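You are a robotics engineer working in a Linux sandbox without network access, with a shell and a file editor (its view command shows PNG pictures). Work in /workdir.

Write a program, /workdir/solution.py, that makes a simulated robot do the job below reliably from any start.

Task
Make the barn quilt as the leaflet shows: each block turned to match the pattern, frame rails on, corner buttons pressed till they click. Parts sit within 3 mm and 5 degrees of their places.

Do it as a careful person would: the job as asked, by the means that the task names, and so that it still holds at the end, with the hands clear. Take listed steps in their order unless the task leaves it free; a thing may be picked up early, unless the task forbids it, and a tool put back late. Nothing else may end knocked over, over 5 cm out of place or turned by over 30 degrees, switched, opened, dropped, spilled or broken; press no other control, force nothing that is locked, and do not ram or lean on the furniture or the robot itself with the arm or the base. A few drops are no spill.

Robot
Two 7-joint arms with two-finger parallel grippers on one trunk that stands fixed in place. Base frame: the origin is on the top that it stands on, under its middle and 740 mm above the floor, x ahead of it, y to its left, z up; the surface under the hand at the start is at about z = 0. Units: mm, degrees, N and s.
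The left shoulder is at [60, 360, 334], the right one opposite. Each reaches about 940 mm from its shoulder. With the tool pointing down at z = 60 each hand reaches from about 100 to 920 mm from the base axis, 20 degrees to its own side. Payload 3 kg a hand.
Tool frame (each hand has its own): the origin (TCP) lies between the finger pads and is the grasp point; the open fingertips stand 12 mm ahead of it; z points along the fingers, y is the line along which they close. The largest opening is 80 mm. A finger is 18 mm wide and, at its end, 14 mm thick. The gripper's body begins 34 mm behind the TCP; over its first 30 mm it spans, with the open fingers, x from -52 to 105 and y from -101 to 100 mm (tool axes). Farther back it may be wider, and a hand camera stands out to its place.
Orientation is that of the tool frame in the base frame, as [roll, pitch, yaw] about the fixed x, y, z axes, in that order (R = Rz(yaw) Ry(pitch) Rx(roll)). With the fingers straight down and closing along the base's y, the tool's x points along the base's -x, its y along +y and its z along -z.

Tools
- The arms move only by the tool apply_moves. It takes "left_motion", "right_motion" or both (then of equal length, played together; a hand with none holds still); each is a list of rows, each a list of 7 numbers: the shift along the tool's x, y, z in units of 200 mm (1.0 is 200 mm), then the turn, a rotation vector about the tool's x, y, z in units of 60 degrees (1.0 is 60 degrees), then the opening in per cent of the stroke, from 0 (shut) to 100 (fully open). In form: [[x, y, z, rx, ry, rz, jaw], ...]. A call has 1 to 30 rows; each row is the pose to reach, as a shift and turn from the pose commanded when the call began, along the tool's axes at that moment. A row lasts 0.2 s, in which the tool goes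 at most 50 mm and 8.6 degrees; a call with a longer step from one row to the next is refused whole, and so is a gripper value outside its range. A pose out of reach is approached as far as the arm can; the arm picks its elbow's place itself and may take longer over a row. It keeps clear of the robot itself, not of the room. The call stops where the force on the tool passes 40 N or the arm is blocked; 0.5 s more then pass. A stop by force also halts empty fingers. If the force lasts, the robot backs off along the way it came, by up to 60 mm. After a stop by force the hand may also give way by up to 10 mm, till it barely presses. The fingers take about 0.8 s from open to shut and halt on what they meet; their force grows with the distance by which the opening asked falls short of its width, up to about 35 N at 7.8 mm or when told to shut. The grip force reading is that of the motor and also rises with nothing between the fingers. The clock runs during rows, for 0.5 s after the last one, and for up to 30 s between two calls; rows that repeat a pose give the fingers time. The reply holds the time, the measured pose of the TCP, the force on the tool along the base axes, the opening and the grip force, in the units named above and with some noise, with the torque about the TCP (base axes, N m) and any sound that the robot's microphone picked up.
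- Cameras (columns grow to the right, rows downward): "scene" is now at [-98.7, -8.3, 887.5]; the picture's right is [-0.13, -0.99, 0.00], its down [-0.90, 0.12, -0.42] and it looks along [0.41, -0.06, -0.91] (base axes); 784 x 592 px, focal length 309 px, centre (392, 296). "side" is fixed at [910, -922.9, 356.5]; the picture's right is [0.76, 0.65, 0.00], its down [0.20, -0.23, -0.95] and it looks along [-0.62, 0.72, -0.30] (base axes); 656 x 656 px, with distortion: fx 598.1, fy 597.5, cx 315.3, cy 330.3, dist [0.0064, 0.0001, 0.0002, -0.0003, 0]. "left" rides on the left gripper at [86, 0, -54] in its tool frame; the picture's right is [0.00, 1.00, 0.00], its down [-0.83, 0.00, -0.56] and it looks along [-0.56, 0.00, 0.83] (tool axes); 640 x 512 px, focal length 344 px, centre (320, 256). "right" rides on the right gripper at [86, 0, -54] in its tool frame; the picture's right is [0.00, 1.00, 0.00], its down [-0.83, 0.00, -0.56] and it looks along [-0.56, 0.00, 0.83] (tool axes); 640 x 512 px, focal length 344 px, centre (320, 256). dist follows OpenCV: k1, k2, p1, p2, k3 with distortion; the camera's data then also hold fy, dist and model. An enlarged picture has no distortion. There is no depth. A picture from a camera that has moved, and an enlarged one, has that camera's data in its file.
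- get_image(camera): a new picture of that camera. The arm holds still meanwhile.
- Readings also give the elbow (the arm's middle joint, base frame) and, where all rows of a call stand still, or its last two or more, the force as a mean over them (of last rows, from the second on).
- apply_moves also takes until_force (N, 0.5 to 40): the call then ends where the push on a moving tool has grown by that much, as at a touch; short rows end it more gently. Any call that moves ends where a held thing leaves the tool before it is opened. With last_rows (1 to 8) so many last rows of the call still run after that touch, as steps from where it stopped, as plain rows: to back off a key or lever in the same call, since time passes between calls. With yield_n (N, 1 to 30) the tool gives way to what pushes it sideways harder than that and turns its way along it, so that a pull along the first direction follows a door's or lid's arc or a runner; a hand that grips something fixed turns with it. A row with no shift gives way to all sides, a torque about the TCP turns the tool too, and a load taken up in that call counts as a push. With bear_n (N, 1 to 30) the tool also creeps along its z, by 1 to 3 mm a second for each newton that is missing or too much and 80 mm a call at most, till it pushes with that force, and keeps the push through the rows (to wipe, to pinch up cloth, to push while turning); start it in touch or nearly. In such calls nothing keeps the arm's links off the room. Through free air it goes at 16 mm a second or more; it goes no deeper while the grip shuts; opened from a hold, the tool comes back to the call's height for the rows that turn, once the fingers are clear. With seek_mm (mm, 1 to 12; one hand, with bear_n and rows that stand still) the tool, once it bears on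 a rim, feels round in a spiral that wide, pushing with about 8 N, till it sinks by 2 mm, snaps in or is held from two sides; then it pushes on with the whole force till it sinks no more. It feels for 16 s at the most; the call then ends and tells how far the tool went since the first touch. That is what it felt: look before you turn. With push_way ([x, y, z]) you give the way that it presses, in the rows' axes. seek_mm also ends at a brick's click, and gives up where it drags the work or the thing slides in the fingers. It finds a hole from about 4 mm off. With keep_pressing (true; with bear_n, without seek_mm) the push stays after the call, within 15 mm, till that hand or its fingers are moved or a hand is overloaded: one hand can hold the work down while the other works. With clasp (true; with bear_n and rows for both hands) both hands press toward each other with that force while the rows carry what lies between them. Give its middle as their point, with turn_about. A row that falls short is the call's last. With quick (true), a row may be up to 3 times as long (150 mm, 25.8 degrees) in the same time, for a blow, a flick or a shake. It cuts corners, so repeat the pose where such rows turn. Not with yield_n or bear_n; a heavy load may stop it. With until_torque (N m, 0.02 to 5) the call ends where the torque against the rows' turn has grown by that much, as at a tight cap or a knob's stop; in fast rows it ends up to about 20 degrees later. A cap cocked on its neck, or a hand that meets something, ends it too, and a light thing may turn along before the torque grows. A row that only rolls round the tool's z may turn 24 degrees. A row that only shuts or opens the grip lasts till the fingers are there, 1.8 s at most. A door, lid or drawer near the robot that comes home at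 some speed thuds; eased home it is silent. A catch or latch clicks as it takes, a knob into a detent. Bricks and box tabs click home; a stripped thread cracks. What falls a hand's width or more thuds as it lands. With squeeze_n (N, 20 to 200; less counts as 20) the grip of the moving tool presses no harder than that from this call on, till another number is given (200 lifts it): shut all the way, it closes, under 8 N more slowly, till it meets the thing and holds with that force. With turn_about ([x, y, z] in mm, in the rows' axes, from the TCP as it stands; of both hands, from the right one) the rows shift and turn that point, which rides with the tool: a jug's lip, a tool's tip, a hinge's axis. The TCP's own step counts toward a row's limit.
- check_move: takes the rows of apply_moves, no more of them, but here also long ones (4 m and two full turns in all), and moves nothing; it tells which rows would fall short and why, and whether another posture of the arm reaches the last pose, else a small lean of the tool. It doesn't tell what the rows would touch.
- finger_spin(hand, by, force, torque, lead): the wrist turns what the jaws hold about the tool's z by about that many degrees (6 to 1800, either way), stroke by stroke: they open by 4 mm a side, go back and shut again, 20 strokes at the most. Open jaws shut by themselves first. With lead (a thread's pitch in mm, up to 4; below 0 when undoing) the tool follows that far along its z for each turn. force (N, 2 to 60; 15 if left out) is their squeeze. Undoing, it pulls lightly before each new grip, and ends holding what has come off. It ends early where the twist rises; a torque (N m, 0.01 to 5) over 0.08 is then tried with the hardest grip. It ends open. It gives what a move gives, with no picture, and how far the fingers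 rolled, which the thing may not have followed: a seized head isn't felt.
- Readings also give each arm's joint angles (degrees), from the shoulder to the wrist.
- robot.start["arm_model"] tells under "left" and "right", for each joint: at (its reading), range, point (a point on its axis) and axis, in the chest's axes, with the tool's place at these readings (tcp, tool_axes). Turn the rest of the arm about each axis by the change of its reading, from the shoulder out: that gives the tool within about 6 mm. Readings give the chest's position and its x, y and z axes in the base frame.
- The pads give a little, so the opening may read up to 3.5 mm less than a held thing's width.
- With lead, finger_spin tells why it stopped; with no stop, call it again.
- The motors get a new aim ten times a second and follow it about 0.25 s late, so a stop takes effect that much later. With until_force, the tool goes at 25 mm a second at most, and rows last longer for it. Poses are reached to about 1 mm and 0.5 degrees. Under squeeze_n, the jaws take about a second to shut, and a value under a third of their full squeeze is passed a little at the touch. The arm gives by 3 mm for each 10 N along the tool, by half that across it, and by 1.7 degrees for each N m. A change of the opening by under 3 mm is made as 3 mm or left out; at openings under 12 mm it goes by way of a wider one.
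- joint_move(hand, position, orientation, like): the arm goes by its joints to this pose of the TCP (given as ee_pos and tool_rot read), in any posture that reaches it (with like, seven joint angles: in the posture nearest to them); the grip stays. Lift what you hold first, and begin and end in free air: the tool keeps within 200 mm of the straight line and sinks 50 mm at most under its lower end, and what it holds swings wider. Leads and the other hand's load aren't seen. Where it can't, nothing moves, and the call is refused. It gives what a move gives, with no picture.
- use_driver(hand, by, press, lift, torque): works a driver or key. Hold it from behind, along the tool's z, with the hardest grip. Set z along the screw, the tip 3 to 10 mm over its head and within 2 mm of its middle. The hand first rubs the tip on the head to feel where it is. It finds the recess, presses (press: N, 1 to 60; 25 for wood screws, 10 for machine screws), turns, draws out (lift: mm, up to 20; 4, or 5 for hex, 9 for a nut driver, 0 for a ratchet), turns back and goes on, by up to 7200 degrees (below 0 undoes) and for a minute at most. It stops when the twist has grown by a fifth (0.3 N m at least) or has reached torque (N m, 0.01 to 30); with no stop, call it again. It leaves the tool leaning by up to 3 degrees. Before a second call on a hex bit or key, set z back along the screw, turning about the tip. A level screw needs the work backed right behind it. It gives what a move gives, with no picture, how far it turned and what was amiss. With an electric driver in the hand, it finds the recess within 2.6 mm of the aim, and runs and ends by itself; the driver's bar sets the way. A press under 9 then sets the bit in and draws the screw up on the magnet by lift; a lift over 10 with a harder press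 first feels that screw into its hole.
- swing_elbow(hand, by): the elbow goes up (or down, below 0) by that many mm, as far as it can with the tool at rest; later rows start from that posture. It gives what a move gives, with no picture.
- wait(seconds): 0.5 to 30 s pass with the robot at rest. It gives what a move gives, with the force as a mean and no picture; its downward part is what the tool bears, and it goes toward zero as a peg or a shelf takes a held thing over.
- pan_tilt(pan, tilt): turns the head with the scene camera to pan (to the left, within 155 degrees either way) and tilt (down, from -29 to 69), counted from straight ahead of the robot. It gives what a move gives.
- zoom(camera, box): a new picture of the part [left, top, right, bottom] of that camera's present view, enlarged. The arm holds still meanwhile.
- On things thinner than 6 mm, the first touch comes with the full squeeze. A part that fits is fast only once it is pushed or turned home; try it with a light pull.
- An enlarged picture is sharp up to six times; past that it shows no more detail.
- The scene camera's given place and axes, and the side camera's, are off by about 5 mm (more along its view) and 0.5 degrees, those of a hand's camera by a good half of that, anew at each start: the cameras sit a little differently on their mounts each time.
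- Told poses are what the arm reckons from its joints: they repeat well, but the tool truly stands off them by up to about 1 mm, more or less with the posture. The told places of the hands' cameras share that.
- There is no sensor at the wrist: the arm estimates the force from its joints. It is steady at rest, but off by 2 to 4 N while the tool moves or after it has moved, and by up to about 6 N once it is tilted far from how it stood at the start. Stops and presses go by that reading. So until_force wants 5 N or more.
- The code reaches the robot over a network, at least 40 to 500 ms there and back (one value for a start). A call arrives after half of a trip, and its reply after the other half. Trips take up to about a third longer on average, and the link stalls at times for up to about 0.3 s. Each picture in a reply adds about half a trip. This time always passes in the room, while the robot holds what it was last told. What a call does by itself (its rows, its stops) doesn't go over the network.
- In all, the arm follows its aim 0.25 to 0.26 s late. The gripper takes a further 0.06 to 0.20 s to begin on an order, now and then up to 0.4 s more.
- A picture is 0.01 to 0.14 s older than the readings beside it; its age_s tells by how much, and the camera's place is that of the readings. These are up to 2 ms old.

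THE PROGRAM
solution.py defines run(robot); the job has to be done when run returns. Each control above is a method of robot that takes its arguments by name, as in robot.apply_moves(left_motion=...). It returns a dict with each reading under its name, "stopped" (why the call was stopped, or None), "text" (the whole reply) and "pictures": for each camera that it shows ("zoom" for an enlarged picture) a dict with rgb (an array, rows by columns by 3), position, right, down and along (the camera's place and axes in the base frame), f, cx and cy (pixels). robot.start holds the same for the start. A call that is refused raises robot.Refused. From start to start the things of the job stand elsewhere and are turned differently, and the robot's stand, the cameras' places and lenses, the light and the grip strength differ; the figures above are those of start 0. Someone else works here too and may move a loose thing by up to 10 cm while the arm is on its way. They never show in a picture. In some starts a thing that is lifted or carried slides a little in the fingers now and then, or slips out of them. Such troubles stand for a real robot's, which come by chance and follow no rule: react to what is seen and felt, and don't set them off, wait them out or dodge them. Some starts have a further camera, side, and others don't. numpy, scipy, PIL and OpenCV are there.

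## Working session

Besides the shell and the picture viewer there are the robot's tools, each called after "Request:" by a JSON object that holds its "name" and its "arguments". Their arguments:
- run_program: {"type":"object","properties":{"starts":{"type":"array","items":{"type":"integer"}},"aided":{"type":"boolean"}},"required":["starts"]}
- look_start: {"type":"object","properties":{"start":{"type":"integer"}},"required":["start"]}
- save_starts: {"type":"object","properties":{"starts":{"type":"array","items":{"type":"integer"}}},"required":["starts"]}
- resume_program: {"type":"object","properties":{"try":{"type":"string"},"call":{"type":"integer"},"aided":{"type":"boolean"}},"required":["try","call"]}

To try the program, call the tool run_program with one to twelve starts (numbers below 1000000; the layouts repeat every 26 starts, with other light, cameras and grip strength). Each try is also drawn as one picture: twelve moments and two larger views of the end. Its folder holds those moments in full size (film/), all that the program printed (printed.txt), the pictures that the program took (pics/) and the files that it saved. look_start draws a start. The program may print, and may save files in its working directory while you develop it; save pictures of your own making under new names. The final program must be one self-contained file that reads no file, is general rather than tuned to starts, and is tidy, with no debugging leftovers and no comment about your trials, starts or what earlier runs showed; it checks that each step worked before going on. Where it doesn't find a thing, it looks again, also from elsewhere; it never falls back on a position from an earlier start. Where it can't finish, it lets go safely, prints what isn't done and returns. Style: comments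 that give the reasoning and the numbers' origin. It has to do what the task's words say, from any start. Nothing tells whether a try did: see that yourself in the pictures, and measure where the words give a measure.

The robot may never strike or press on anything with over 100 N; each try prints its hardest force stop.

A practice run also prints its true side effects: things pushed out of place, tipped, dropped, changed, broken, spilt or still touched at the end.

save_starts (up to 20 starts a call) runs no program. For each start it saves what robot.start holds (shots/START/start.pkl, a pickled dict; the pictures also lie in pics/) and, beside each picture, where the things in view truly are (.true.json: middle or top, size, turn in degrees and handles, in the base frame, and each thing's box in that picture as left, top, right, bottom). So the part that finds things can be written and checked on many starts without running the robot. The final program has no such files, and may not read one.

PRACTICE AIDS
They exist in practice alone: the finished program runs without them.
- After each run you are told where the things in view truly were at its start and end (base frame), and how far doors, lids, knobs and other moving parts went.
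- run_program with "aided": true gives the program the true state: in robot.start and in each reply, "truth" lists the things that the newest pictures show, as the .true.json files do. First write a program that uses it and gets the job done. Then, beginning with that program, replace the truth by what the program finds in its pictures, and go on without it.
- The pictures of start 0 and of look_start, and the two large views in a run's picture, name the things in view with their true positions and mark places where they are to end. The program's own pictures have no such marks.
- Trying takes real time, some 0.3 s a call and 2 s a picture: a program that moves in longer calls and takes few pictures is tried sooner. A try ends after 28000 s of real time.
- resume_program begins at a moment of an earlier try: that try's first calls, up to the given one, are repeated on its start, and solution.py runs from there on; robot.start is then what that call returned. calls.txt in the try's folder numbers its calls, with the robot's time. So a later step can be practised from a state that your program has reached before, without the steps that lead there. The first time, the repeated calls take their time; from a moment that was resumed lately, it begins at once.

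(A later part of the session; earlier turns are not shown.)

```bash
cd /workdir; grep -E "^(right|left) (go|jm)|right_grip" runs/005_start0/printed.txt | cut -c1-200 | head -48; cat > dev/mont.py <<'E'
import sys,cv2,numpy as np
# usage: mont.py out cols scale files...
out,cols,sc=sys.argv[1],int(sys.argv[2]),float(sys.argv[3])
ims=[]
for f in sys.argv[4:]:
    a=cv2.imread(f); a=cv2.resize(a,None,fx=sc,fy=sc,interpolation=cv2.INTER_AREA)
    cv2.putText(a,f.split('/')[-1][:-4],(4,14),0,0.5,(0,255,255),1);ims.append(a)
H=max(a.shape[0] for a in ims);W=max(a.shape[1] for a in ims)
ims=[cv2.copyMakeBorder(a,0,H-a.shape[0],0,W-a.shape[1],0) for a in ims]
while len(ims)%cols: ims.append(ims[0]*0)
cv2.imwrite(out,np.vstack([np.hstack(ims[k:k+cols]) for k in range(0,len(ims),cols)]))
E
cd runs/005_start0; python3 ../../dev/mont.py /workdir/dev/a.png 4 0.7 {rail,button,block}_{over,near,grip,held}.png;  python3 ../../dev/mont.py /workdir/dev/b.png 3 0.9 rail_under.png rail_under2.png block_under.png boardz0.png boardz1.png board1.png
```

```text
left go [400. 120. 330.] -> [400.1, 119.6, 330.1] [-180.0, -0.2, 150.1] [33.4, -22.5, 1.7, 142.4, 0.8, 60.3, 4.6] [0.6, -0.2, -0.8] 80.1 None 2.7
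right go [ 400. -250.  150.] -> [399.1, -250.5, 149.7] [-179.7, -0.1, 179.9] [-12.2, -13.1, 33.7, 163.5, 14.7, 28.4, 7.9] [-0.5, -0.4, -0.2] 80.1 None 5.0
right go [ 370. -200.  120.] -> [370.0, -200.0, 120.2] [180.0, -9.8, -124.8] [-6.1, -4.7, 35.5, 159.8, -2.8, 32.9, -23.6] [0.0, 0.6, 0.4] 80.1 None 8.6
right go [ 400. -290.  170.] -> [400.1, -290.3, 169.7] [-179.9, -0.1, 144.9] [-18.5, -19.6, 34.6, 164.5, 20.0, 33.6, 32.7] [-1.0, -0.1, -0.1] 80.1 None 12.1
right go [ 300. -190.  150.] -> [299.9, -189.5, 149.8] [179.8, -0.1, -60.0] [9.9, -25.6, 34.2, 173.6, 27.8, 31.2, -102.9] [0.3, 1.1, 0.4] 80.1 None 17.4
right go [ 420. -230.  200.] -> [419.9, -230.5, 199.9] [-179.7, -30.1, -160.2] [-30.6, 1.7, 50.5, 136.1, -1.4, 73.0, 1.2] [-0.9, -0.1, 1.0] 80.1 None 21.1
right go [ 585. -511.  140.] -> [585.5, -511.3, 139.4] [179.8, 0.1, -112.9] [-53.7, 21.3, 37.2, 127.2, -20.9, 37.6, -68.7] [-0.3, 0.8, 0.4] 44.0 None 24.0
right go [ 585. -511.   52.] -> [585.0, -511.1, 52.0] [180.0, 0.0, -113.1] [-46.5, 32.5, 27.9, 125.4, -31.3, 28.9, -61.3] [0.2, -0.2, 1.2] 44.0 None 25.6
right go [ 585. -511.   22.] -> [584.9, -510.7, 22.4] [180.0, 0.0, -113.1] [-43.9, 36.5, 24.7, 123.9, -34.1, 26.3, -59.2] [0.4, -0.1, 0.4] 44.0 None 27.0
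right go [ 585. -511.   22.] -> [584.8, -510.9, 21.6] [180.0, 0.0, -113.1] [-43.9, 36.5, 24.6, 123.9, -34.2, 26.2, -59.2] [0.0, 0.0, 0.3] 23.3 None 28.3
right_grip_force: 35.2
right go [ 585. -511.  140.] -> [584.7, -510.3, 139.6] [179.9, 0.0, -113.1] [-54.0, 21.2, 37.6, 127.5, -21.3, 37.5, -68.1] [-0.6, 0.6, 0.3] 23.3 None 30.1
right go [ 640. -560.  200.] -> [640.4, -559.9, 199.2] [-179.8, 0.1, 134.2] [-36.8, 21.1, 19.0, 111.9, -9.4, 48.4, 33.0] [-0.2, 1.1, -0.3] 23.3 None 34.3
right go [ 720. -660.  230.] -> [720.0, -660.4, 229.5] [179.9, 80.0, 133.9] [36.8, 78.6, -70.7, 116.6, 15.0, -32.5, 64.0] [-1.6, 1.7, 0.6] 22.9 None 39.1
right go [ 640. -560.  200.] -> [639.6, -560.2, 199.9] [179.8, -0.1, 134.2] [-5.2, 20.5, -14.7, 112.1, 7.2, 48.2, 22.0] [0.9, -0.2, -0.3] 22.9 None 43.4
right go [ 585. -511.  140.] -> [585.2, -510.9, 140.1] [-180.0, 0.1, -112.9] [-18.5, 16.7, 2.4, 128.1, -1.0, 35.2, -82.5] [-0.7, 0.0, 0.0] 22.9 None 47.9
right go [ 585.  -511.    22.5] -> [585.6, -510.6, 25.8] [179.9, 0.1, -112.8] [-18.1, 32.2, 1.9, 125.7, -2.3, 22.2, -81.6] [-5.7, 0.6, 13.4] 23.1 None 49.7
right go [ 585.  -511.    22.5] -> [585.3, -510.3, 25.7] [179.9, 0.1, -112.8] [-18.1, 32.1, 1.8, 125.8, -2.4, 22.1, -81.5] [-1.1, 0.7, 1.4] 43.8 None 51.9
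right go [ 585. -511.  140.] -> [584.7, -510.7, 139.9] [180.0, 0.1, -112.8] [-19.2, 16.6, 3.1, 128.2, -1.4, 35.2, -82.2] [-1.0, 1.4, -0.6] 43.8 None 53.3
right go [ 577. -311.  140.] -> [576.9, -310.3, 139.8] [180.0, -0.1, -150.2] [0.6, 13.1, 4.8, 133.7, -2.0, 33.3, -22.9] [-0.3, -0.5, 1.0] 43.8 None 55.1
right go [ 577. -311.   62.] -> [577.1, -310.8, 61.7] [179.8, -0.1, -150.1] [1.1, 24.1, 3.8, 132.6, -3.6, 23.6, -22.0] [-0.8, -0.6, 0.1] 43.8 None 56.9
right go [ 577. -311.   32.] -> [577.2, -310.1, 31.8] [179.8, -0.1, -150.1] [1.6, 28.7, 3.3, 131.4, -4.2, 20.1, -21.5] [-0.3, 0.9, -0.2] 43.8 None 58.3
right go [ 577. -311.   32.] -> [577.1, -310.3, 31.9] [179.8, 0.0, -150.1] [1.6, 28.6, 3.3, 131.5, -4.2, 20.1, -21.5] [-0.4, 0.8, -0.1] 0.0 None 59.8
right_grip_force: 26.9
right go [ 577. -311.  140.] -> [576.5, -310.4, 139.6] [179.8, 0.0, -150.1] [0.1, 13.2, 5.2, 133.7, -1.9, 33.3, -23.1] [-0.4, -0.3, 0.4] 0.0 None 61.6
right go [ 640. -560.  200.] -> [640.6, -560.6, 200.3] [180.0, -0.2, 133.7] [-7.7, 20.5, -12.1, 111.8, 5.8, 48.5, 23.5] [-0.7, 1.5, 0.4] 0.0 None 64.8
right go [ 720. -660.  230.] -> [720.6, -660.1, 230.2] [-179.5, 79.9, 134.6] [38.5, 83.7, -76.1, 117.2, 6.1, -31.7, 77.3] [-1.9, 1.6, 1.7] 0.0 None 68.6
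right go [ 640. -560.  200.] -> [640.3, -559.8, 200.0] [179.9, 0.0, 134.3] [-12.2, 20.1, -7.3, 112.1, 3.5, 48.0, 24.4] [-0.3, -0.4, 0.9] 0.0 None 72.5
right go [ 577. -311.  140.] -> [576.7, -310.8, 139.2] [-179.9, -0.2, -149.9] [-4.3, 13.4, 9.5, 133.6, -4.2, 33.4, -21.7] [1.1, 0.5, 1.0] 0.0 None 75.4
right go [ 577.  -311.    32.5] -> [576.1, -311.6, 32.2] [180.0, -0.2, -150.0] [-2.0, 28.6, 6.2, 131.6, -8.8, 20.3, -18.3] [-0.2, 1.4, 0.7] 0.0 None 77.3
right go [ 577.  -311.    32.5] -> [577.1, -310.6, 32.2] [180.0, -0.2, -150.0] [-1.9, 28.7, 6.2, 131.4, -8.8, 20.3, -18.2] [-0.1, 1.3, 0.0] 43.6 None 79.5
right go [ 577. -311.  140.] -> [577.1, -311.2, 140.5] [-179.9, -0.1, -150.0] [-4.5, 13.3, 9.7, 133.6, -4.2, 33.4, -21.6] [0.1, 0.4, 0.4] 43.6 None 80.9
right go [253. -95. 140.] -> [252.4, -95.3, 140.3] [-179.9, -0.1, -133.1] [26.4, -16.2, 33.0, 168.6, 19.6, 26.6, -6.3] [0.6, 1.1, 0.1] 79.4 None 83.5
right go [253. -95.  52.] -> [253.0, -94.6, 52.1] [-179.8, 0.1, -133.0] [23.2, 9.7, 21.7, 165.4, -34.4, 6.7, 31.8] [0.6, 0.4, 0.9] 79.4 None 85.5
right go [253. -95.  22.] -> [253.0, -94.8, 22.2] [-179.9, 0.1, -133.0] [38.9, 17.2, 3.4, 161.7, -48.3, 1.5, 43.4] [-0.3, 0.4, 1.1] 79.4 None 87.0
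right go [253. -95.  22.] -> [252.8, -94.8, 22.0] [-179.9, 0.1, -133.0] [39.1, 17.2, 3.2, 161.7, -48.4, 1.5, 43.5] [-0.2, 0.7, 1.3] 48.4 None 88.9
right_grip_force: 35.7
right go [253. -95. 140.] -> [252.3, -94.7, 140.4] [179.8, -0.2, -133.0] [25.3, -16.2, 34.3, 168.4, 20.9, 26.9, -7.4] [0.6, -0.3, -0.8] 48.4 None 91.2
right go [ 640. -560.  200.] -> [640.4, -559.7, 199.7] [-180.0, 0.1, 134.0] [-20.7, 19.9, 1.9, 112.2, -0.9, 47.8, 27.7] [0.7, 1.8, 1.9] 48.4 None 95.3
right go [ 720. -660.  230.] -> [722.4, -656.3, 231.3] [-179.9, 79.8, 134.3] [40.4, 92.7, -85.0, 117.1, -9.7, -31.6, 100.6] [-2.1, 2.0, 1.7] 48.4 None 98.4
right go [ 640. -560.  200.] -> [640.6, -559.2, 200.6] [179.7, 0.0, 134.2] [-19.0, 19.9, 0.0, 112.2, 0.4, 47.8, 26.6] [0.2, 1.0, -0.7] 48.4 None 102.3
right go [253. -95. 140.] -> [252.5, -94.8, 140.3] [-179.9, 0.0, -133.1] [28.5, -15.8, 30.5, 168.7, 18.0, 26.1, -5.1] [0.1, 1.3, 0.4] 48.4 None 106.0
right go [253.  -95.   22.5] -> [253.3, -95.2, 22.4] [180.0, 0.1, -133.2] [40.7, 17.0, 2.2, 162.3, -44.5, 0.9, 40.5] [-1.0, 0.9, -0.8] 48.4 None 107.9
right go [253.  -95.   22.5] -> [253.0, -95.2, 22.5] [180.0, 0.1, -133.2] [40.8, 17.0, 2.2, 162.3, -44.4, 1.0, 40.5] [-1.0, 0.8, -0.6] 80.1 None 109.3
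right go [253. -95. 140.] -> [253.8, -93.7, 139.9] [-179.9, 0.1, -133.2] [25.9, -15.8, 33.5, 168.4, 19.6, 26.2, -6.2] [0.6, 1.6, 1.2] 80.1 None 111.6
right go [ 380. -330.  260.] -> [381.3, -329.9, 259.7] [-180.0, -0.3, -159.8] [0.1, -35.9, 5.7, 163.7, 4.1, 52.4, -18.0] [0.7, 0.2, 0.2] 80.1 None 113.9
```

View /workdir/dev/a.png

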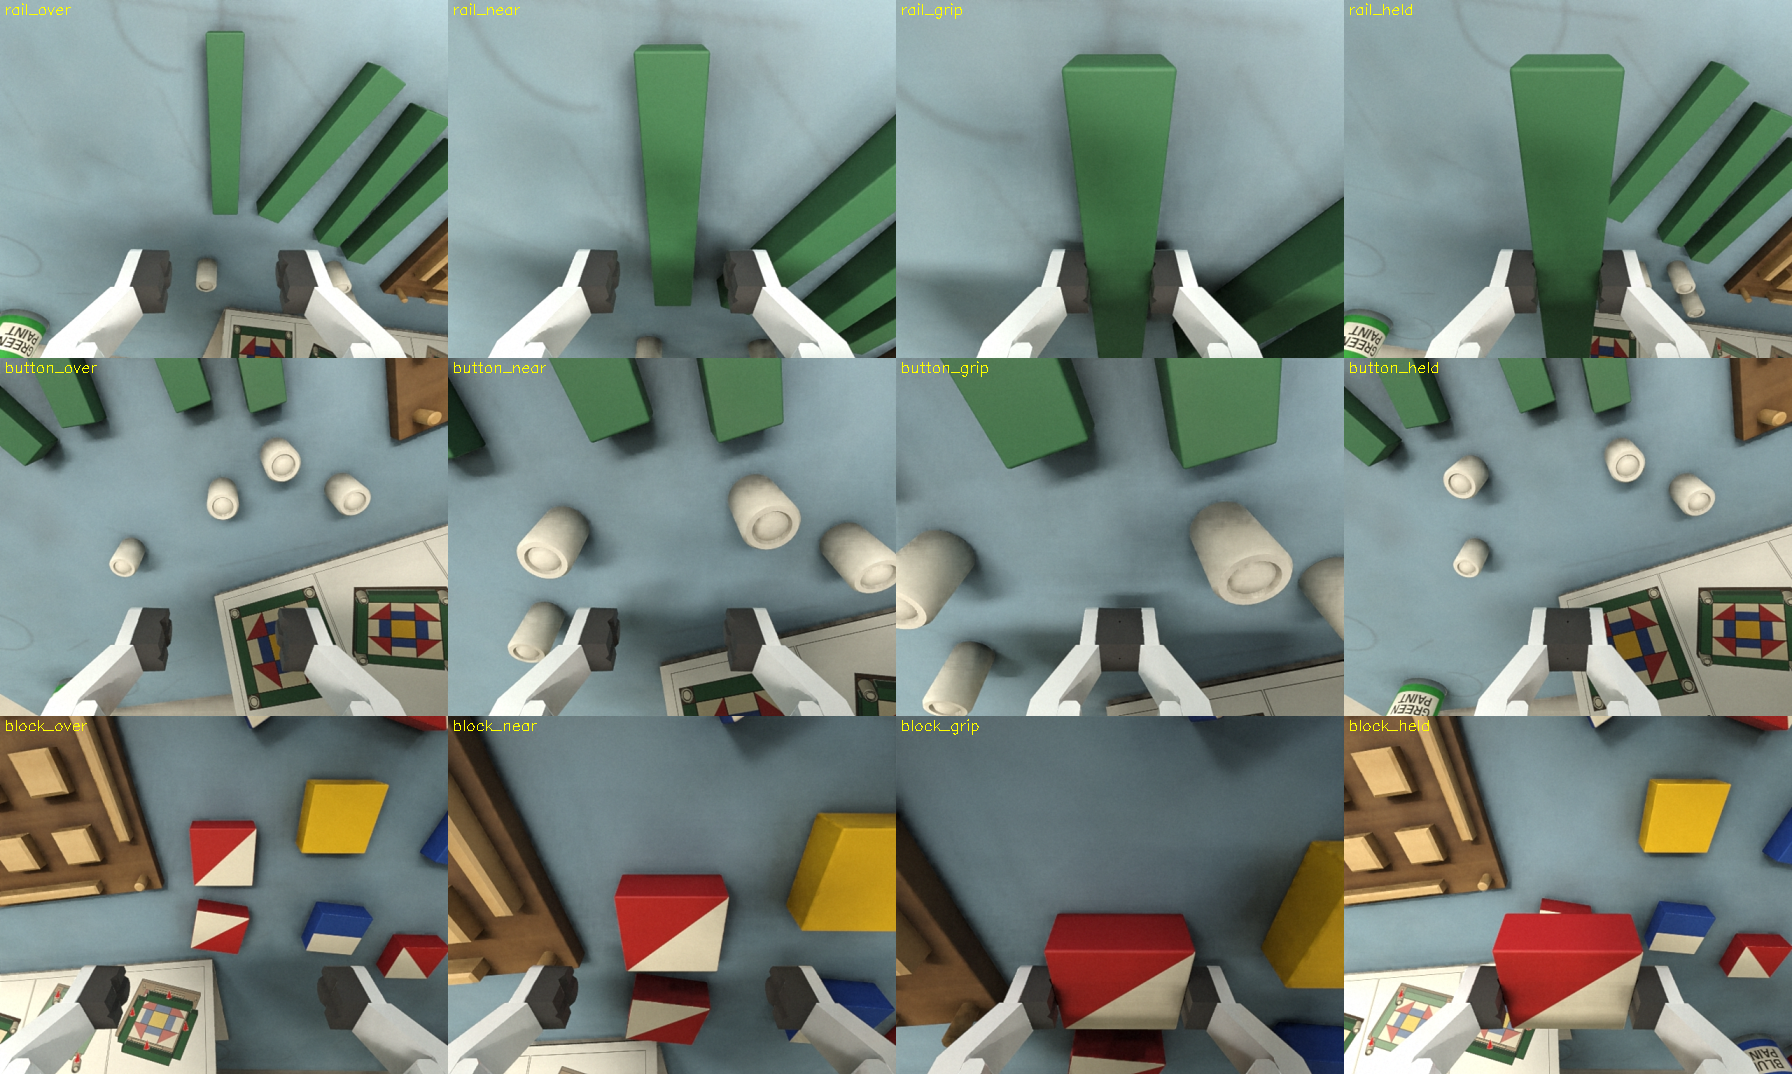

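View /workdir/dev/b.png

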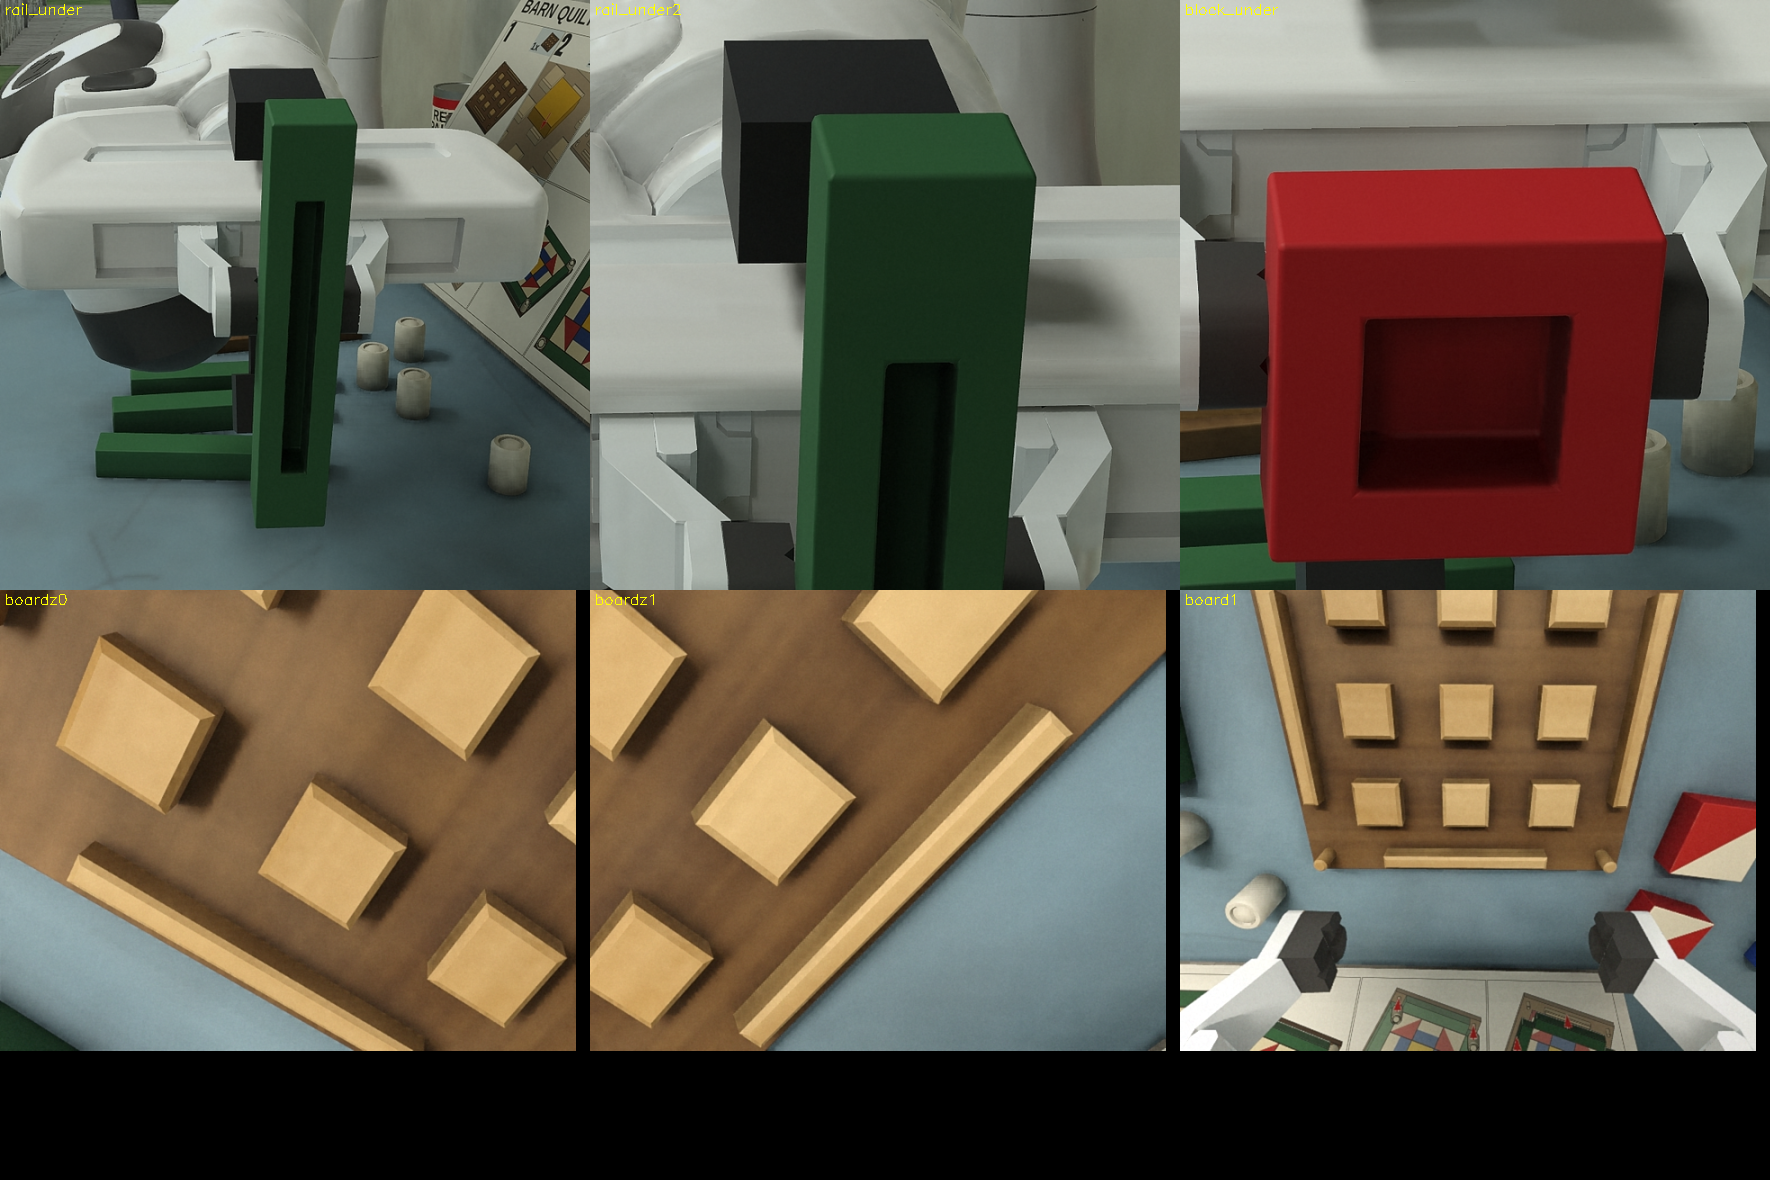

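```bash
cd /workdir; cat > dev/sph0.py <<'E'
import numpy as np,cv2,pickle,sys
sys.path.insert(0,'/workdir/dev')
from kin0 import *
SPH={0:[(0,0,25,73),(0,0,85,63),(0,0,130,57),(-80,35,30,66),(-80,-35,30,66),(-55,0,70,62)],
1:[(0,0,-170,56),(0,-10,-125,56),(0,-35,-80,56),(0,-62,-40,56),(0,-75,0,57),(0,-30,0,57)],
2:[(0,0,30,57),(0,0,75,57),(0,-40,62,56),(0,-80,35,56),(0,-125,10,56),(0,-170,0,56)],
3:[(0,0,-100,56),(20,15,-65,56),(50,35,-35,56),(82.5,56,0,57),(82.5,25,0,57)],
4:[(0,0,25,57),(0,0,56,57),(-32,35,35,56),(-62,65,15,56),(-82.5,100,0,56)],
5:[(0,0,-230,56),(0,15,-190,52),(0,45,-150,42),(0,72,-110,34),(0,85,-70,34),(0,85,-35,38),(0,80,0,48),(0,40,0,46)],
6:[(0,0,10,48),(45,5,10,46),(88,35,0,48),(88,-10,0,46)],
7:[(0,0,78,46)],
8:[(0,y,z,31) for y in(-72,-36,0,36,72) for z in(-62,-92)]+[(92,0,-62,22),(70,0,-85,10),(50,0,-100,10),(-40,0,-62,20),(55,0,-122,24)]}
def spheres(h,q):
    F=frames(h,q);o=[]
    for k,L in SPH.items():
        L=np.array(L,float);o.append(np.c_[L[:,:3]@F[k][:3,:3].T+F[k][:3,3],L[:,3],np.full(len(L),k)])
    return np.vstack(o)
def proj(p,X):
    d=np.asarray(X,float)-p['position'];z=d@p['along']
    return np.stack([p['cx']+p['f']*(d@p['right'])/z,p['cy']+p['f']*(d@p['down'])/z],-1),z
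def draw(p,r,sc=1):
    im=cv2.resize(p['rgb'][:,:,::-1].copy(),None,fx=sc,fy=sc)
    for h in SIDE:
        S=spheres(h,r[h+'_joint angles'])
        for s in S:
            d=s[:3]-p['position'];D=np.linalg.norm(d)
            if d@p['along']<s[3]+20: continue
            n=d/D;a=np.cross(n,[0,0,1.]);a/=np.linalg.norm(a);b=np.cross(n,a);t=np.linspace(0,6.283,30)[:,None]
            uv,z=proj(p,s[:3]-n*s[3]**2/D+s[3]*np.sqrt(1-(s[3]/D)**2)*(np.cos(t)*a+np.sin(t)*b))
            cv2.polylines(im,[np.int32(uv*sc)],True,[(0,0,255),(0,255,0),(255,0,0)][int(s[4])%3],1)
    return im
if __name__=='__main__':
    ims=[]
    for i in map(int,sys.argv[1:]):
        s=pickle.load(open(f'/workdir/shots/{i}/start.pkl','rb'))
        print(i,s['pictures']['side']['position'])
        ims.append(draw(s['pictures']['side'],s))
    H=max(a.shape[0] for a in ims);W=max(a.shape[1] for a in ims)
    ims=[cv2.copyMakeBorder(a,0,H-a.shape[0],0,W-a.shape[1],0) for a in ims]
    cv2.imwrite('/workdir/dev/a.png',np.vstack([np.hstack(ims[k:k+3]) for k in range(0,len(ims),3)]))
E
python3 dev/sph0.py 0 1 2 4 5 6; python3 -c "
import pickle
for i in range(30):
    s=pickle.load(open(f'/workdir/shots/{i}/start.pkl','rb'));print(i,s['pictures']['side']['position'],s['pictures']['scene']['position'],s['pictures']['scene']['f'],s['pictures']['scene']['rgb'].shape,s['pictures']['left']['f'],s['pictures']['right']['f'],s['pictures']['left']['rgb'].shape,[ 'dist' in p for p in s['pictures'].values()])"
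```

```text
0 [ 910.  -922.9  356.5]
1 [-440.1   56.   549.2]
2 [512.7 611.4 453.5]
4 [131.8 780.  348. ]
5 [  531.5 -1117.7   334.1]
6 [  245.6 -1012.7   543.9]
0 [ 910.  -922.9  356.5] [-98.7  -8.3 887.5] 309.2 (592, 784, 3) 344.4 344.4 (512, 640, 3) [False, False, False, True]
1 [-440.1   56.   549.2] [-111.3  -41.3  889.2] 318.0 (592, 784, 3) 344.4 344.4 (512, 640, 3) [False, False, False, True]
2 [512.7 611.4 453.5] [-105.   -27.   887.1] 301.8 (592, 784, 3) 344.4 344.4 (512, 640, 3) [False, False, False, True]
3 [  208.3 -1269.2   677.9] [-103.4  -15.2  884.9] 395.5 (592, 784, 3) 344.4 344.4 (512, 640, 3) [False, False, False, True]
4 [131.8 780.  348. ] [-99.2  -7.3 887. ] 378.4 (592, 784, 3) 344.4 344.4 (512, 640, 3) [False, False, False, True]
5 [  531.5 -1117.7   334.1] [-98.9 -12.8 888. ] 351.2 (592, 784, 3) 344.4 344.4 (512, 640, 3) [False, False, False, True]
6 [  245.6 -1012.7   543.9] [-102.1  -21.   887.3] 400.3 (592, 784, 3) 344.4 344.4 (512, 640, 3) [False, False, False, True]
7 [ 537.2 -925.7  361.1] [-94.3 -17.8 893.1] 313.9 (592, 784, 3) 344.4 344.4 (512, 640, 3) [False, False, False, True]
8 [  548.8 -1109.5   384.9] [-102.9  -23.1  887.2] 392.6 (592, 784, 3) 344.4 344.4 (512, 640, 3) [False, False, False, True]
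9 [  734.7 -1038.7   545.2] [-103.5  -28.4  888.6] 305.1 (592, 784, 3) 344.4 344.4 (512, 640, 3) [False, False, False, True]
10 [  251.6 -1143.3   320.3] [-100.6  -20.7  888.3] 384.8 (592, 784, 3) 344.4 344.4 (512, 640, 3) [False, False, False, True]
11 [  246.  -1150.2   413.5] [-105.1  -23.9  885.9] 342.5 (592, 784, 3) 344.4 344.4 (512, 640, 3) [False, False, False, True]
12 [  691.1 -1043.3   482.6] [-99.  -18.3 889. ] 402.2 (592, 784, 3) 344.4 344.4 (512, 640, 3) [False, False, False, True]
13 [  724.2 -1014.9   429.4] [-102.   -27.7  889.5] 350.8 (592, 784, 3) 344.4 344.4 (512, 640, 3) [False, False, False, True]
14 [-501.7   28.4  423.6] [-102.2  -11.4  885.2] 352.0 (592, 784, 3) 344.4 344.4 (512, 640, 3) [False, False, False, True]
15 [180.6 624.  330.4] [-116.3  -38.1  884.5] 359.0 (592, 784, 3) 344.4 344.4 (512, 640, 3) [False, False, False, True]
16 [-545.4   -1.2  373.8] [-100.3  -33.   893.3] 330.0 (592, 784, 3) 344.4 344.4 (512, 640, 3) [False, False, False, True]
17 [  66.5 -967.9  446.9] [-100.1   -9.5  886.6] 393.1 (592, 784, 3) 344.4 344.4 (512, 640, 3) [False, False, False, True]
18 [ 416.  -965.5  502.5] [-98.4 -21.5 887.8] 294.8 (592, 784, 3) 344.4 344.4 (512, 640, 3) [False, False, False, True]
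19 [  534.  -1085.4   547.3] [-101.4  -18.4  887.2] 320.8 (592, 784, 3) 344.4 344.4 (512, 640, 3) [False, False, False, True]
20 [ 852.1 -967.7  369.2] [-98.3 -16.3 889.2] 322.4 (592, 784, 3) 344.4 344.4 (512, 640, 3) [False, False, False, True]
21 [326.3 919.4 619.2] [-110.   -34.4  886.5] 387.0 (592, 784, 3) 344.4 344.4 (512, 640, 3) [False, False, False, True]
22 [  639.8 -1109.9   336.8] [-105.9  -29.9  887.4] 370.7 (592, 784, 3) 344.4 344.4 (512, 640, 3) [False, False, False, True]
23 [  843.9 -1006.5   325. ] [-100.4  -16.9  887.6] 319.7 (592, 784, 3) 344.4 344.4 (512, 640, 3) [False, False, False, True]
24 [437.7 647.6 380.7] [-102.9  -23.1  887.2] 402.5 (592, 784, 3) 344.4 344.4 (512, 640, 3) [False, False, False, True]
25 [  794.4 -1049.5   314.9] [-97.5 -12.7 889. ] 337.2 (592, 784, 3) 344.4 344.4 (512, 640, 3) [False, False, False, True]
26 [ 915.6 -917.1  451.5] [-98.1 -18.9 890. ] 328.3 (592, 784, 3) 344.4 344.4 (512, 640, 3) [False, False, False, True]
27 [-491.2   27.1  418.9] [-98.7 -12.5 888.1] 310.3 (592, 784, 3) 344.4 344.4 (512, 640, 3) [False, False, False, True]
28 [  225.8 -1017.1   520.8] [-102.7  -29.4  889.6] 317.6 (592, 784, 3) 344.4 344.4 (512, 640, 3) [False, False, False, True]
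29 [ 295.  -960.1  469.2] [-100.7   -8.3  885.9] 361.2 (592, 784, 3) 344.4 344.4 (512, 640, 3) [False, False, False, True]
```

View /workdir/dev/a.png

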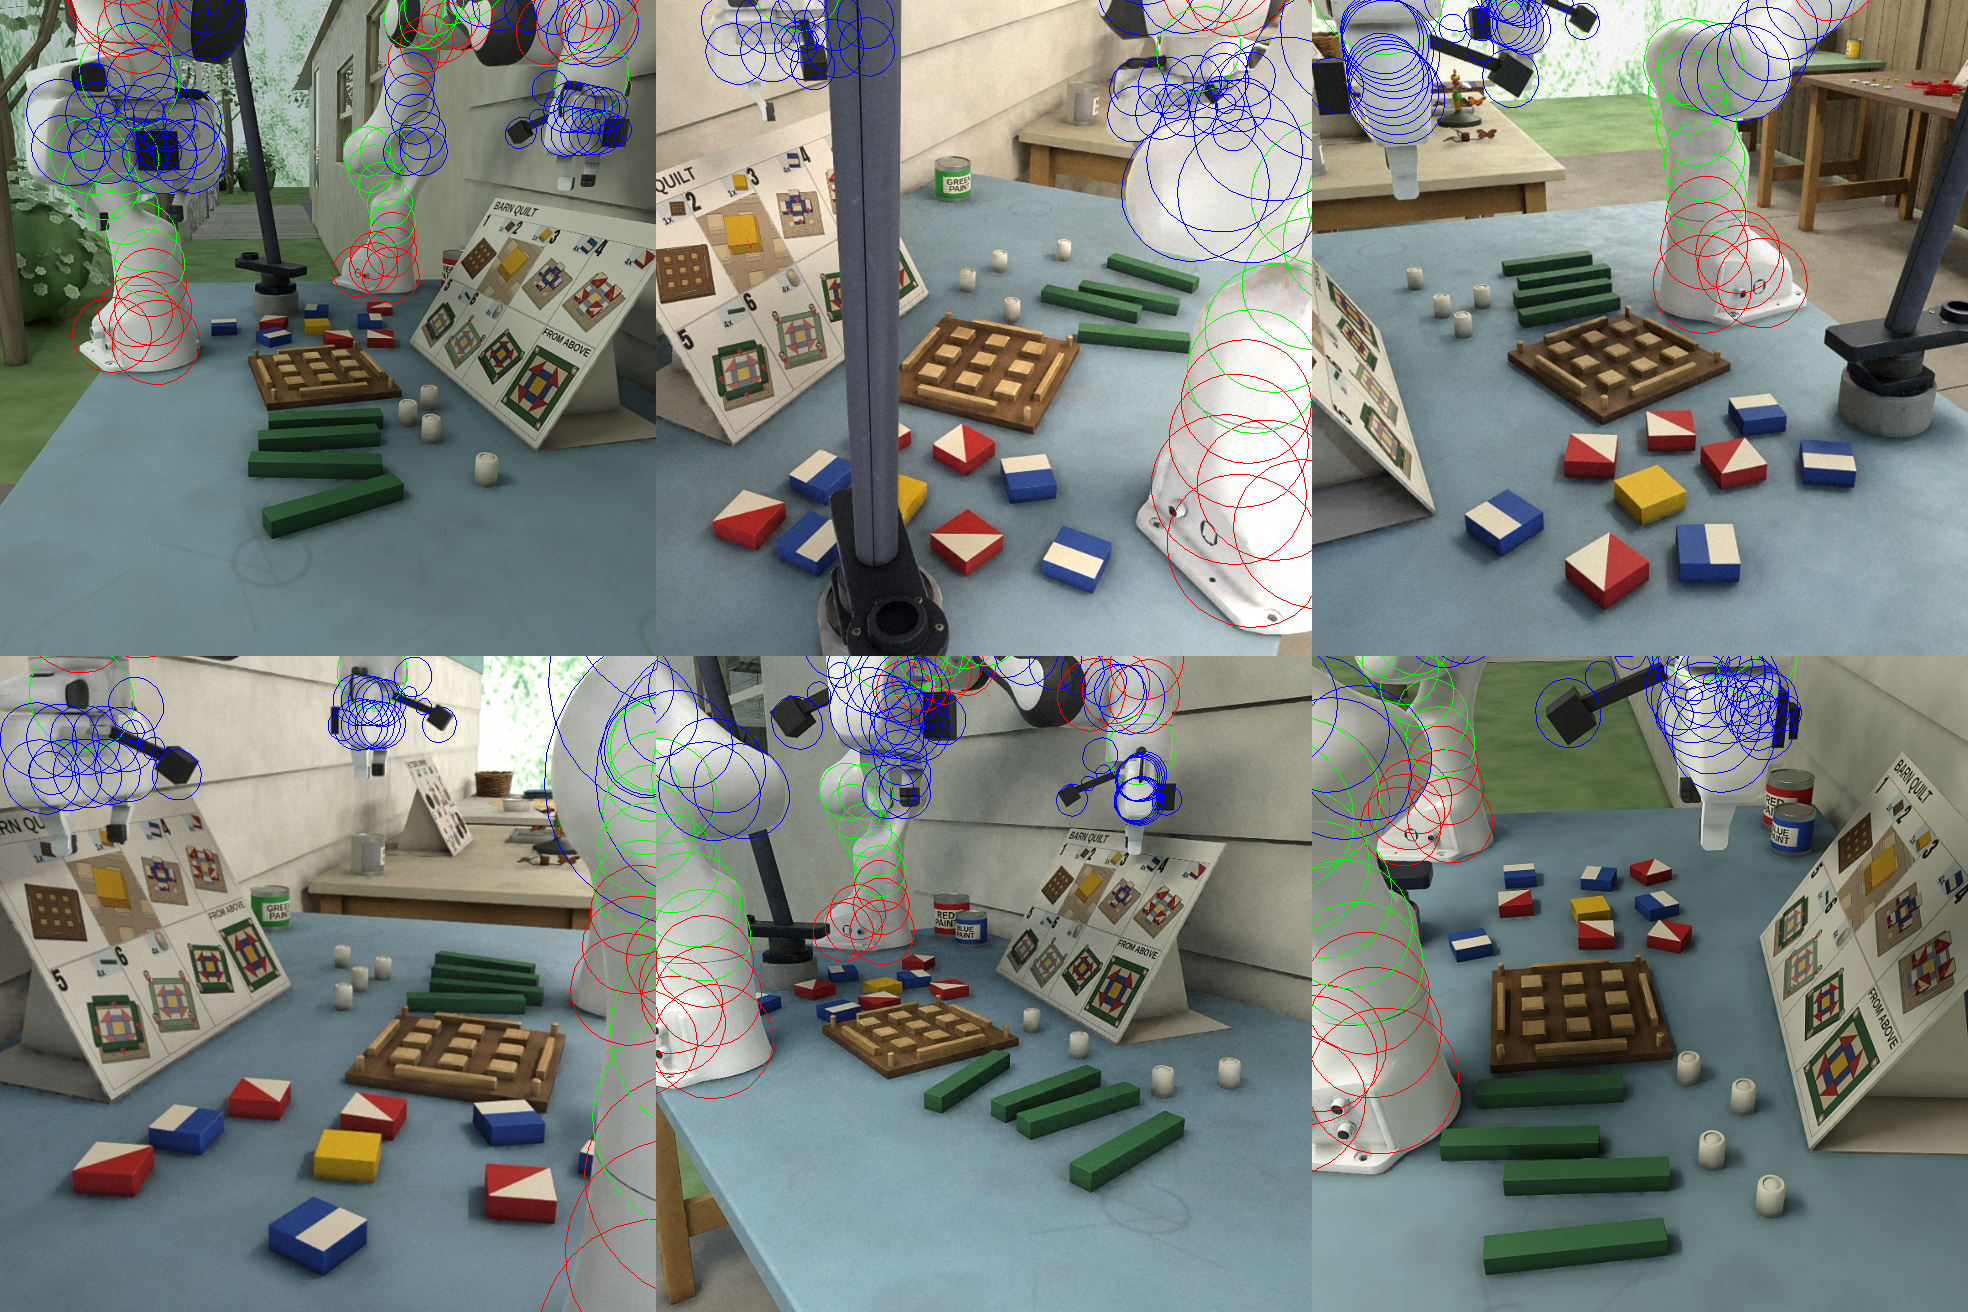

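```bash
cd /workdir; cat > dev/mast.py <<'E'
from sph0 import *
def circ(c,r): t=np.linspace(0,6.283,40);return np.c_[c[0]+r*np.cos(t),c[1]+r*np.sin(t),np.full(40,c[2])]
L=[circ((0,0,0),50),circ((0,0,36),50)]
for z in(68,84): L.append(np.array([(75,25,z),(75,-25,z),(-100,-25,z),(-100,25,z),(75,25,z)]))
for z in range(90,900,40): L.append(circ((-(z-84)*0.16,0,z),17))
ims=[]
for i,c in [(2,'side'),(24,'side'),(21,'side'),(1,'side'),(22,'side'),(23,'side'),(3,'scene'),(16,'side')]:
    s=pickle.load(open(f'/workdir/shots/{i}/start.pkl','rb'));p=s['pictures'][c]
    k=2;im=cv2.resize(p['rgb'][:,:,::-1],None,fx=k,fy=k,interpolation=cv2.INTER_CUBIC);im=(255*(im/255.)**.6).astype(np.uint8)
    for l in L:
        uv,z=proj(p,l)
        if z.min()>50: cv2.polylines(im,[np.int32(uv*k)],False,(0,255,255),1)
    u,v=np.int32(proj(p,[0,0,150])[0]*k);im=cv2.copyMakeBorder(im,900,900,900,900,0)
    ims.append(im[v+900-420:v+900+300,u+900-230:u+900+230])
cv2.imwrite('/workdir/dev/a.png',np.vstack([np.hstack(ims[:4]),np.hstack(ims[4:])]))
E
cd dev; python3 mast.py
```

```text
(no output)
```

View /workdir/dev/a.png

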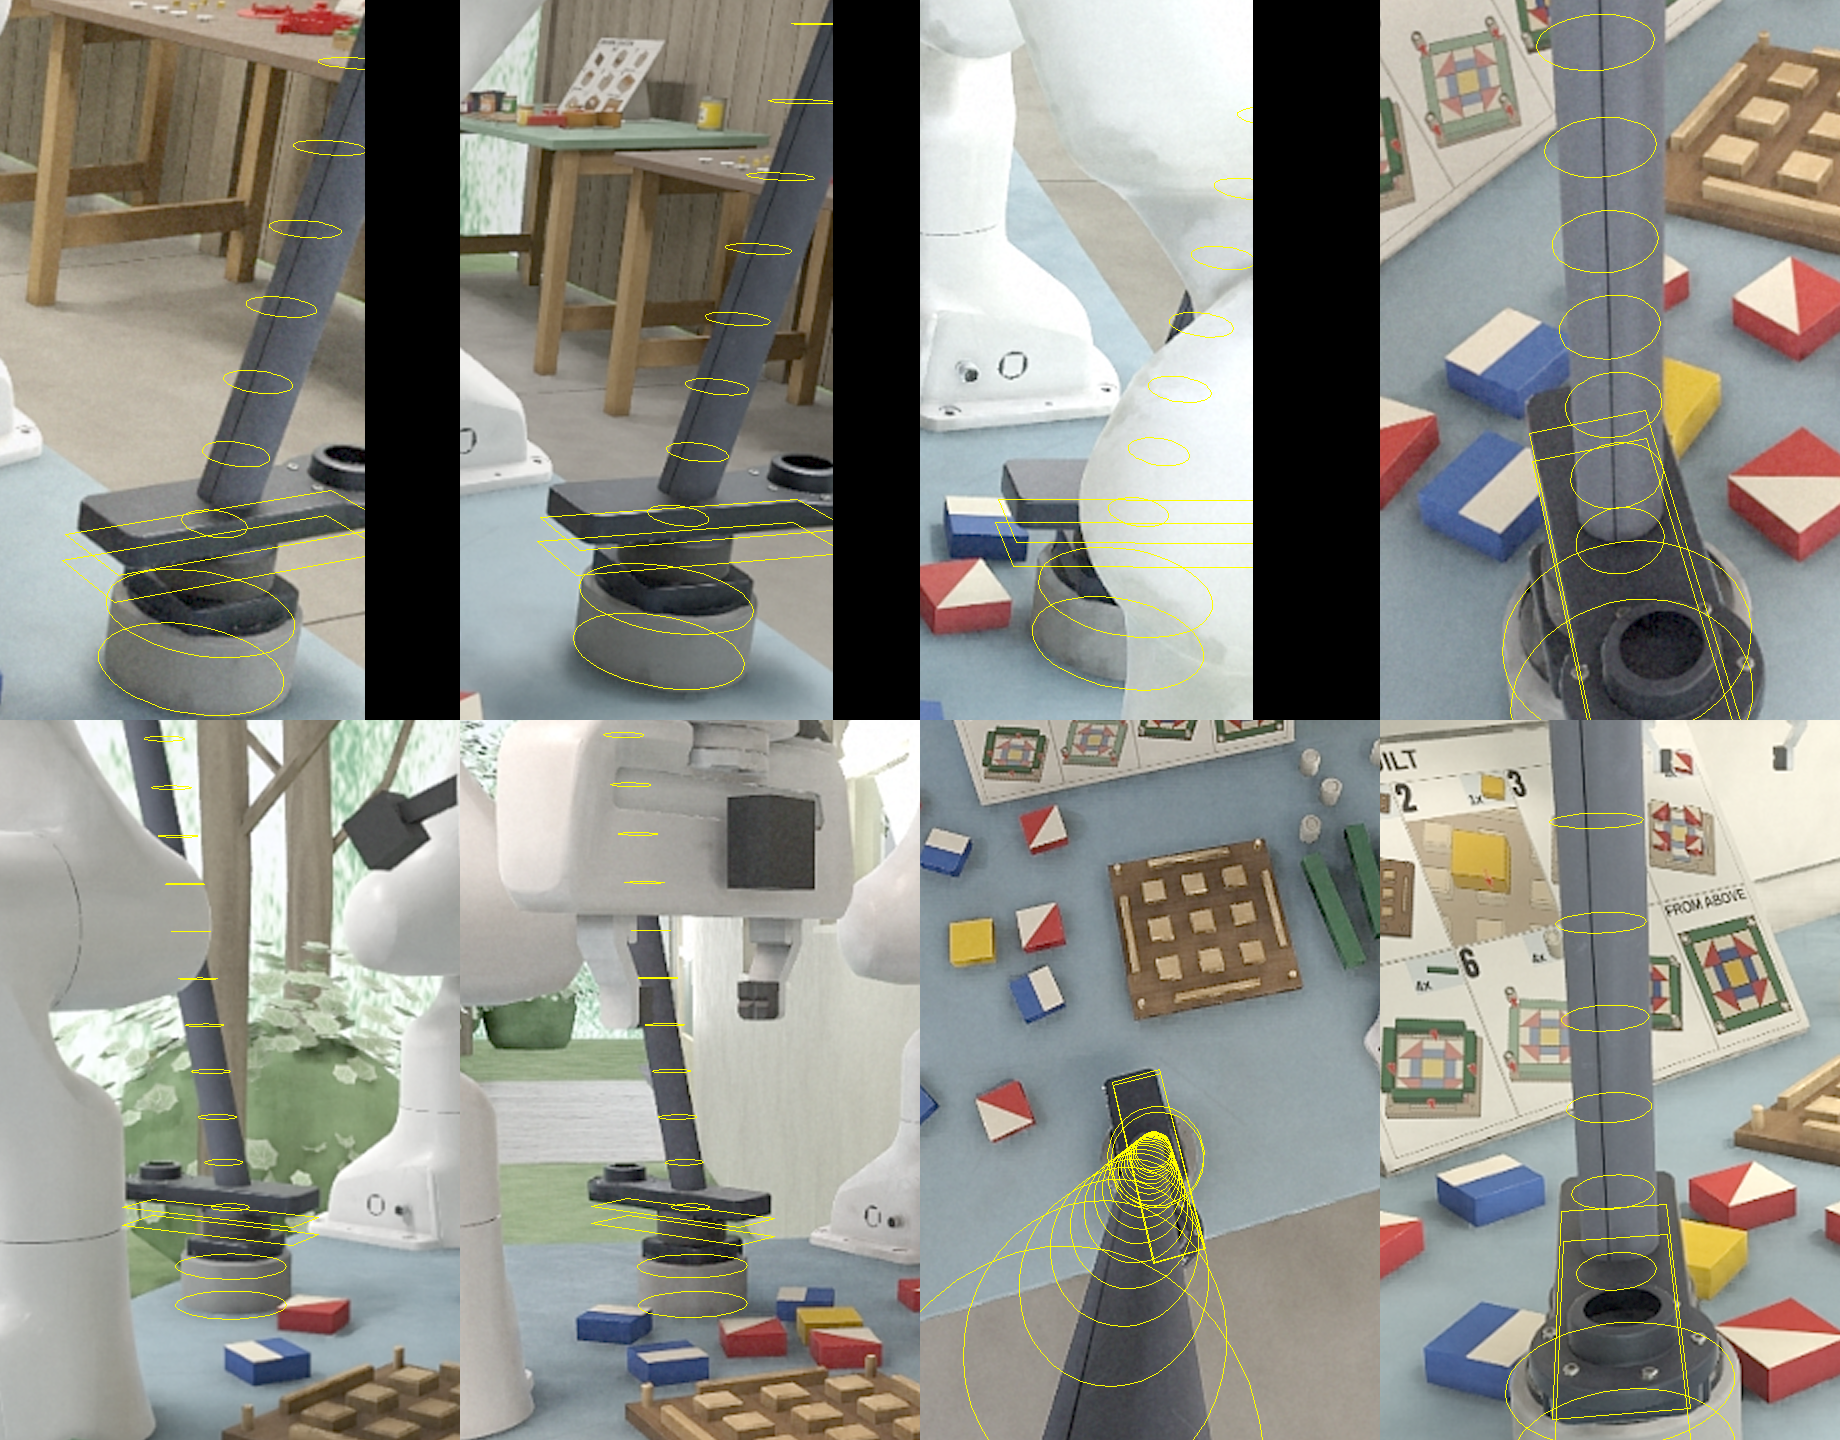

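```bash
cd /workdir; cat dev/base0.py > solution.py; cat >> solution.py <<'E'
def run(robot):
    x=X(robot);log=[]
    def probe(h,name,a,b,R):
        try:
            x.go(h,pose([a[0],a[1],max(a[2],150)],R))
            x.go(h,pose(a,R))
            c=x.check(h,pose(b,R))['text']
            r=x.go(h,pose(b,R),step=12)
            print('   ',name,c,'|',[l for l in r['text'].split('\n') if 'short' in l or 'reach' in l or 'stop' in l])
            log.append((h,name,a,b,{k:v for k,v in r.items() if k!='pictures'}))
            r=robot.wait(seconds=0.5);x.r=r
            x.cmd[h]=tp(r,h)
            x.go(h,pose(a,R))
            x.go(h,pose([a[0],a[1],max(a[2],150)],R))
        except robot.Refused as e: print('refused',e)
        pickle.dump(log,open('probe.pkl','wb'))
    x.go('left',pose([400,120,330],down(-30)))
    x.jm('right',pose([100,-720,400],down(-80)))
    x.go('left',pose([300,0,200],down(-30)))
    probe('left','plate cam',[260,0,50],[100,0,50],down(0))
    probe('left','pole cam',[260,0,200],[50,0,200],down(0))
    probe('left','plate yend',[260,0,50],[100,0,50],down(-90))
    probe('left','pole yend',[260,0,200],[50,0,200],down(-90))
    probe('left','plate back',[200,0,50],[60,0,50],down(-180))
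    probe('left','pole back',[200,0,200],[0,0,200],down(-180))
    probe('left','plate top',[85,0,150],[85,0,40],down(-180))
    x.go('left',pose([260,0,200],down(-90)))
    probe('left','plate tilt45',[200,0,50],[50,0,50],down(0,45))
    probe('left','plate tilt30',[200,0,50],[50,0,50],down(0,30))
    x.go('left',pose([300,-100,200],down(-90)))
    probe('left','base back',[220,-220,70],[100,-325,70],down(-131))
    probe('left','base yend',[260,-200,70],[100,-330,70],down(-50))
    probe('left','base cam',[280,-200,70],[100,-330,70],down(36))
    probe('left','base back high',[220,-220,220],[100,-325,220],down(-131))
    probe('left','base front',[280,-340,70],[100,-360,70],down(-170))
    probe('left','base front cam tilt',[280,-330,70],[100,-360,70],down(10,35))
    x.go('left',pose([300,0,300],down(-30)),pose([330,330,350],down(0)))
    x.jm('right',pose([400,-420,250],down(0)))
    for t in (0,15,30,45,60):
        probe('right','own %d'%t,[380,-400,60],[130,-370,60],down(0,t))
    probe('right','own flip',[380,-400,60],[130,-370,60],down(150,0))
    probe('right','own side',[380,-400,60],[130,-370,60],down(70,0))
    probe('right','own side2',[380,-400,60],[130,-370,60],down(-70,0))
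    x.go('right',pose([400,-250,200],down(20)))
    T=x.cmd['right']
    for like in ([-20,-5,40,150,5,35,0],[50,-5,-40,150,-5,35,0],[18,-10,0,152,0,38,-2]):
        try: x.jm('right',T,like)
        except robot.Refused as e: print('refused',e)
E
```

```text
(no output)
```

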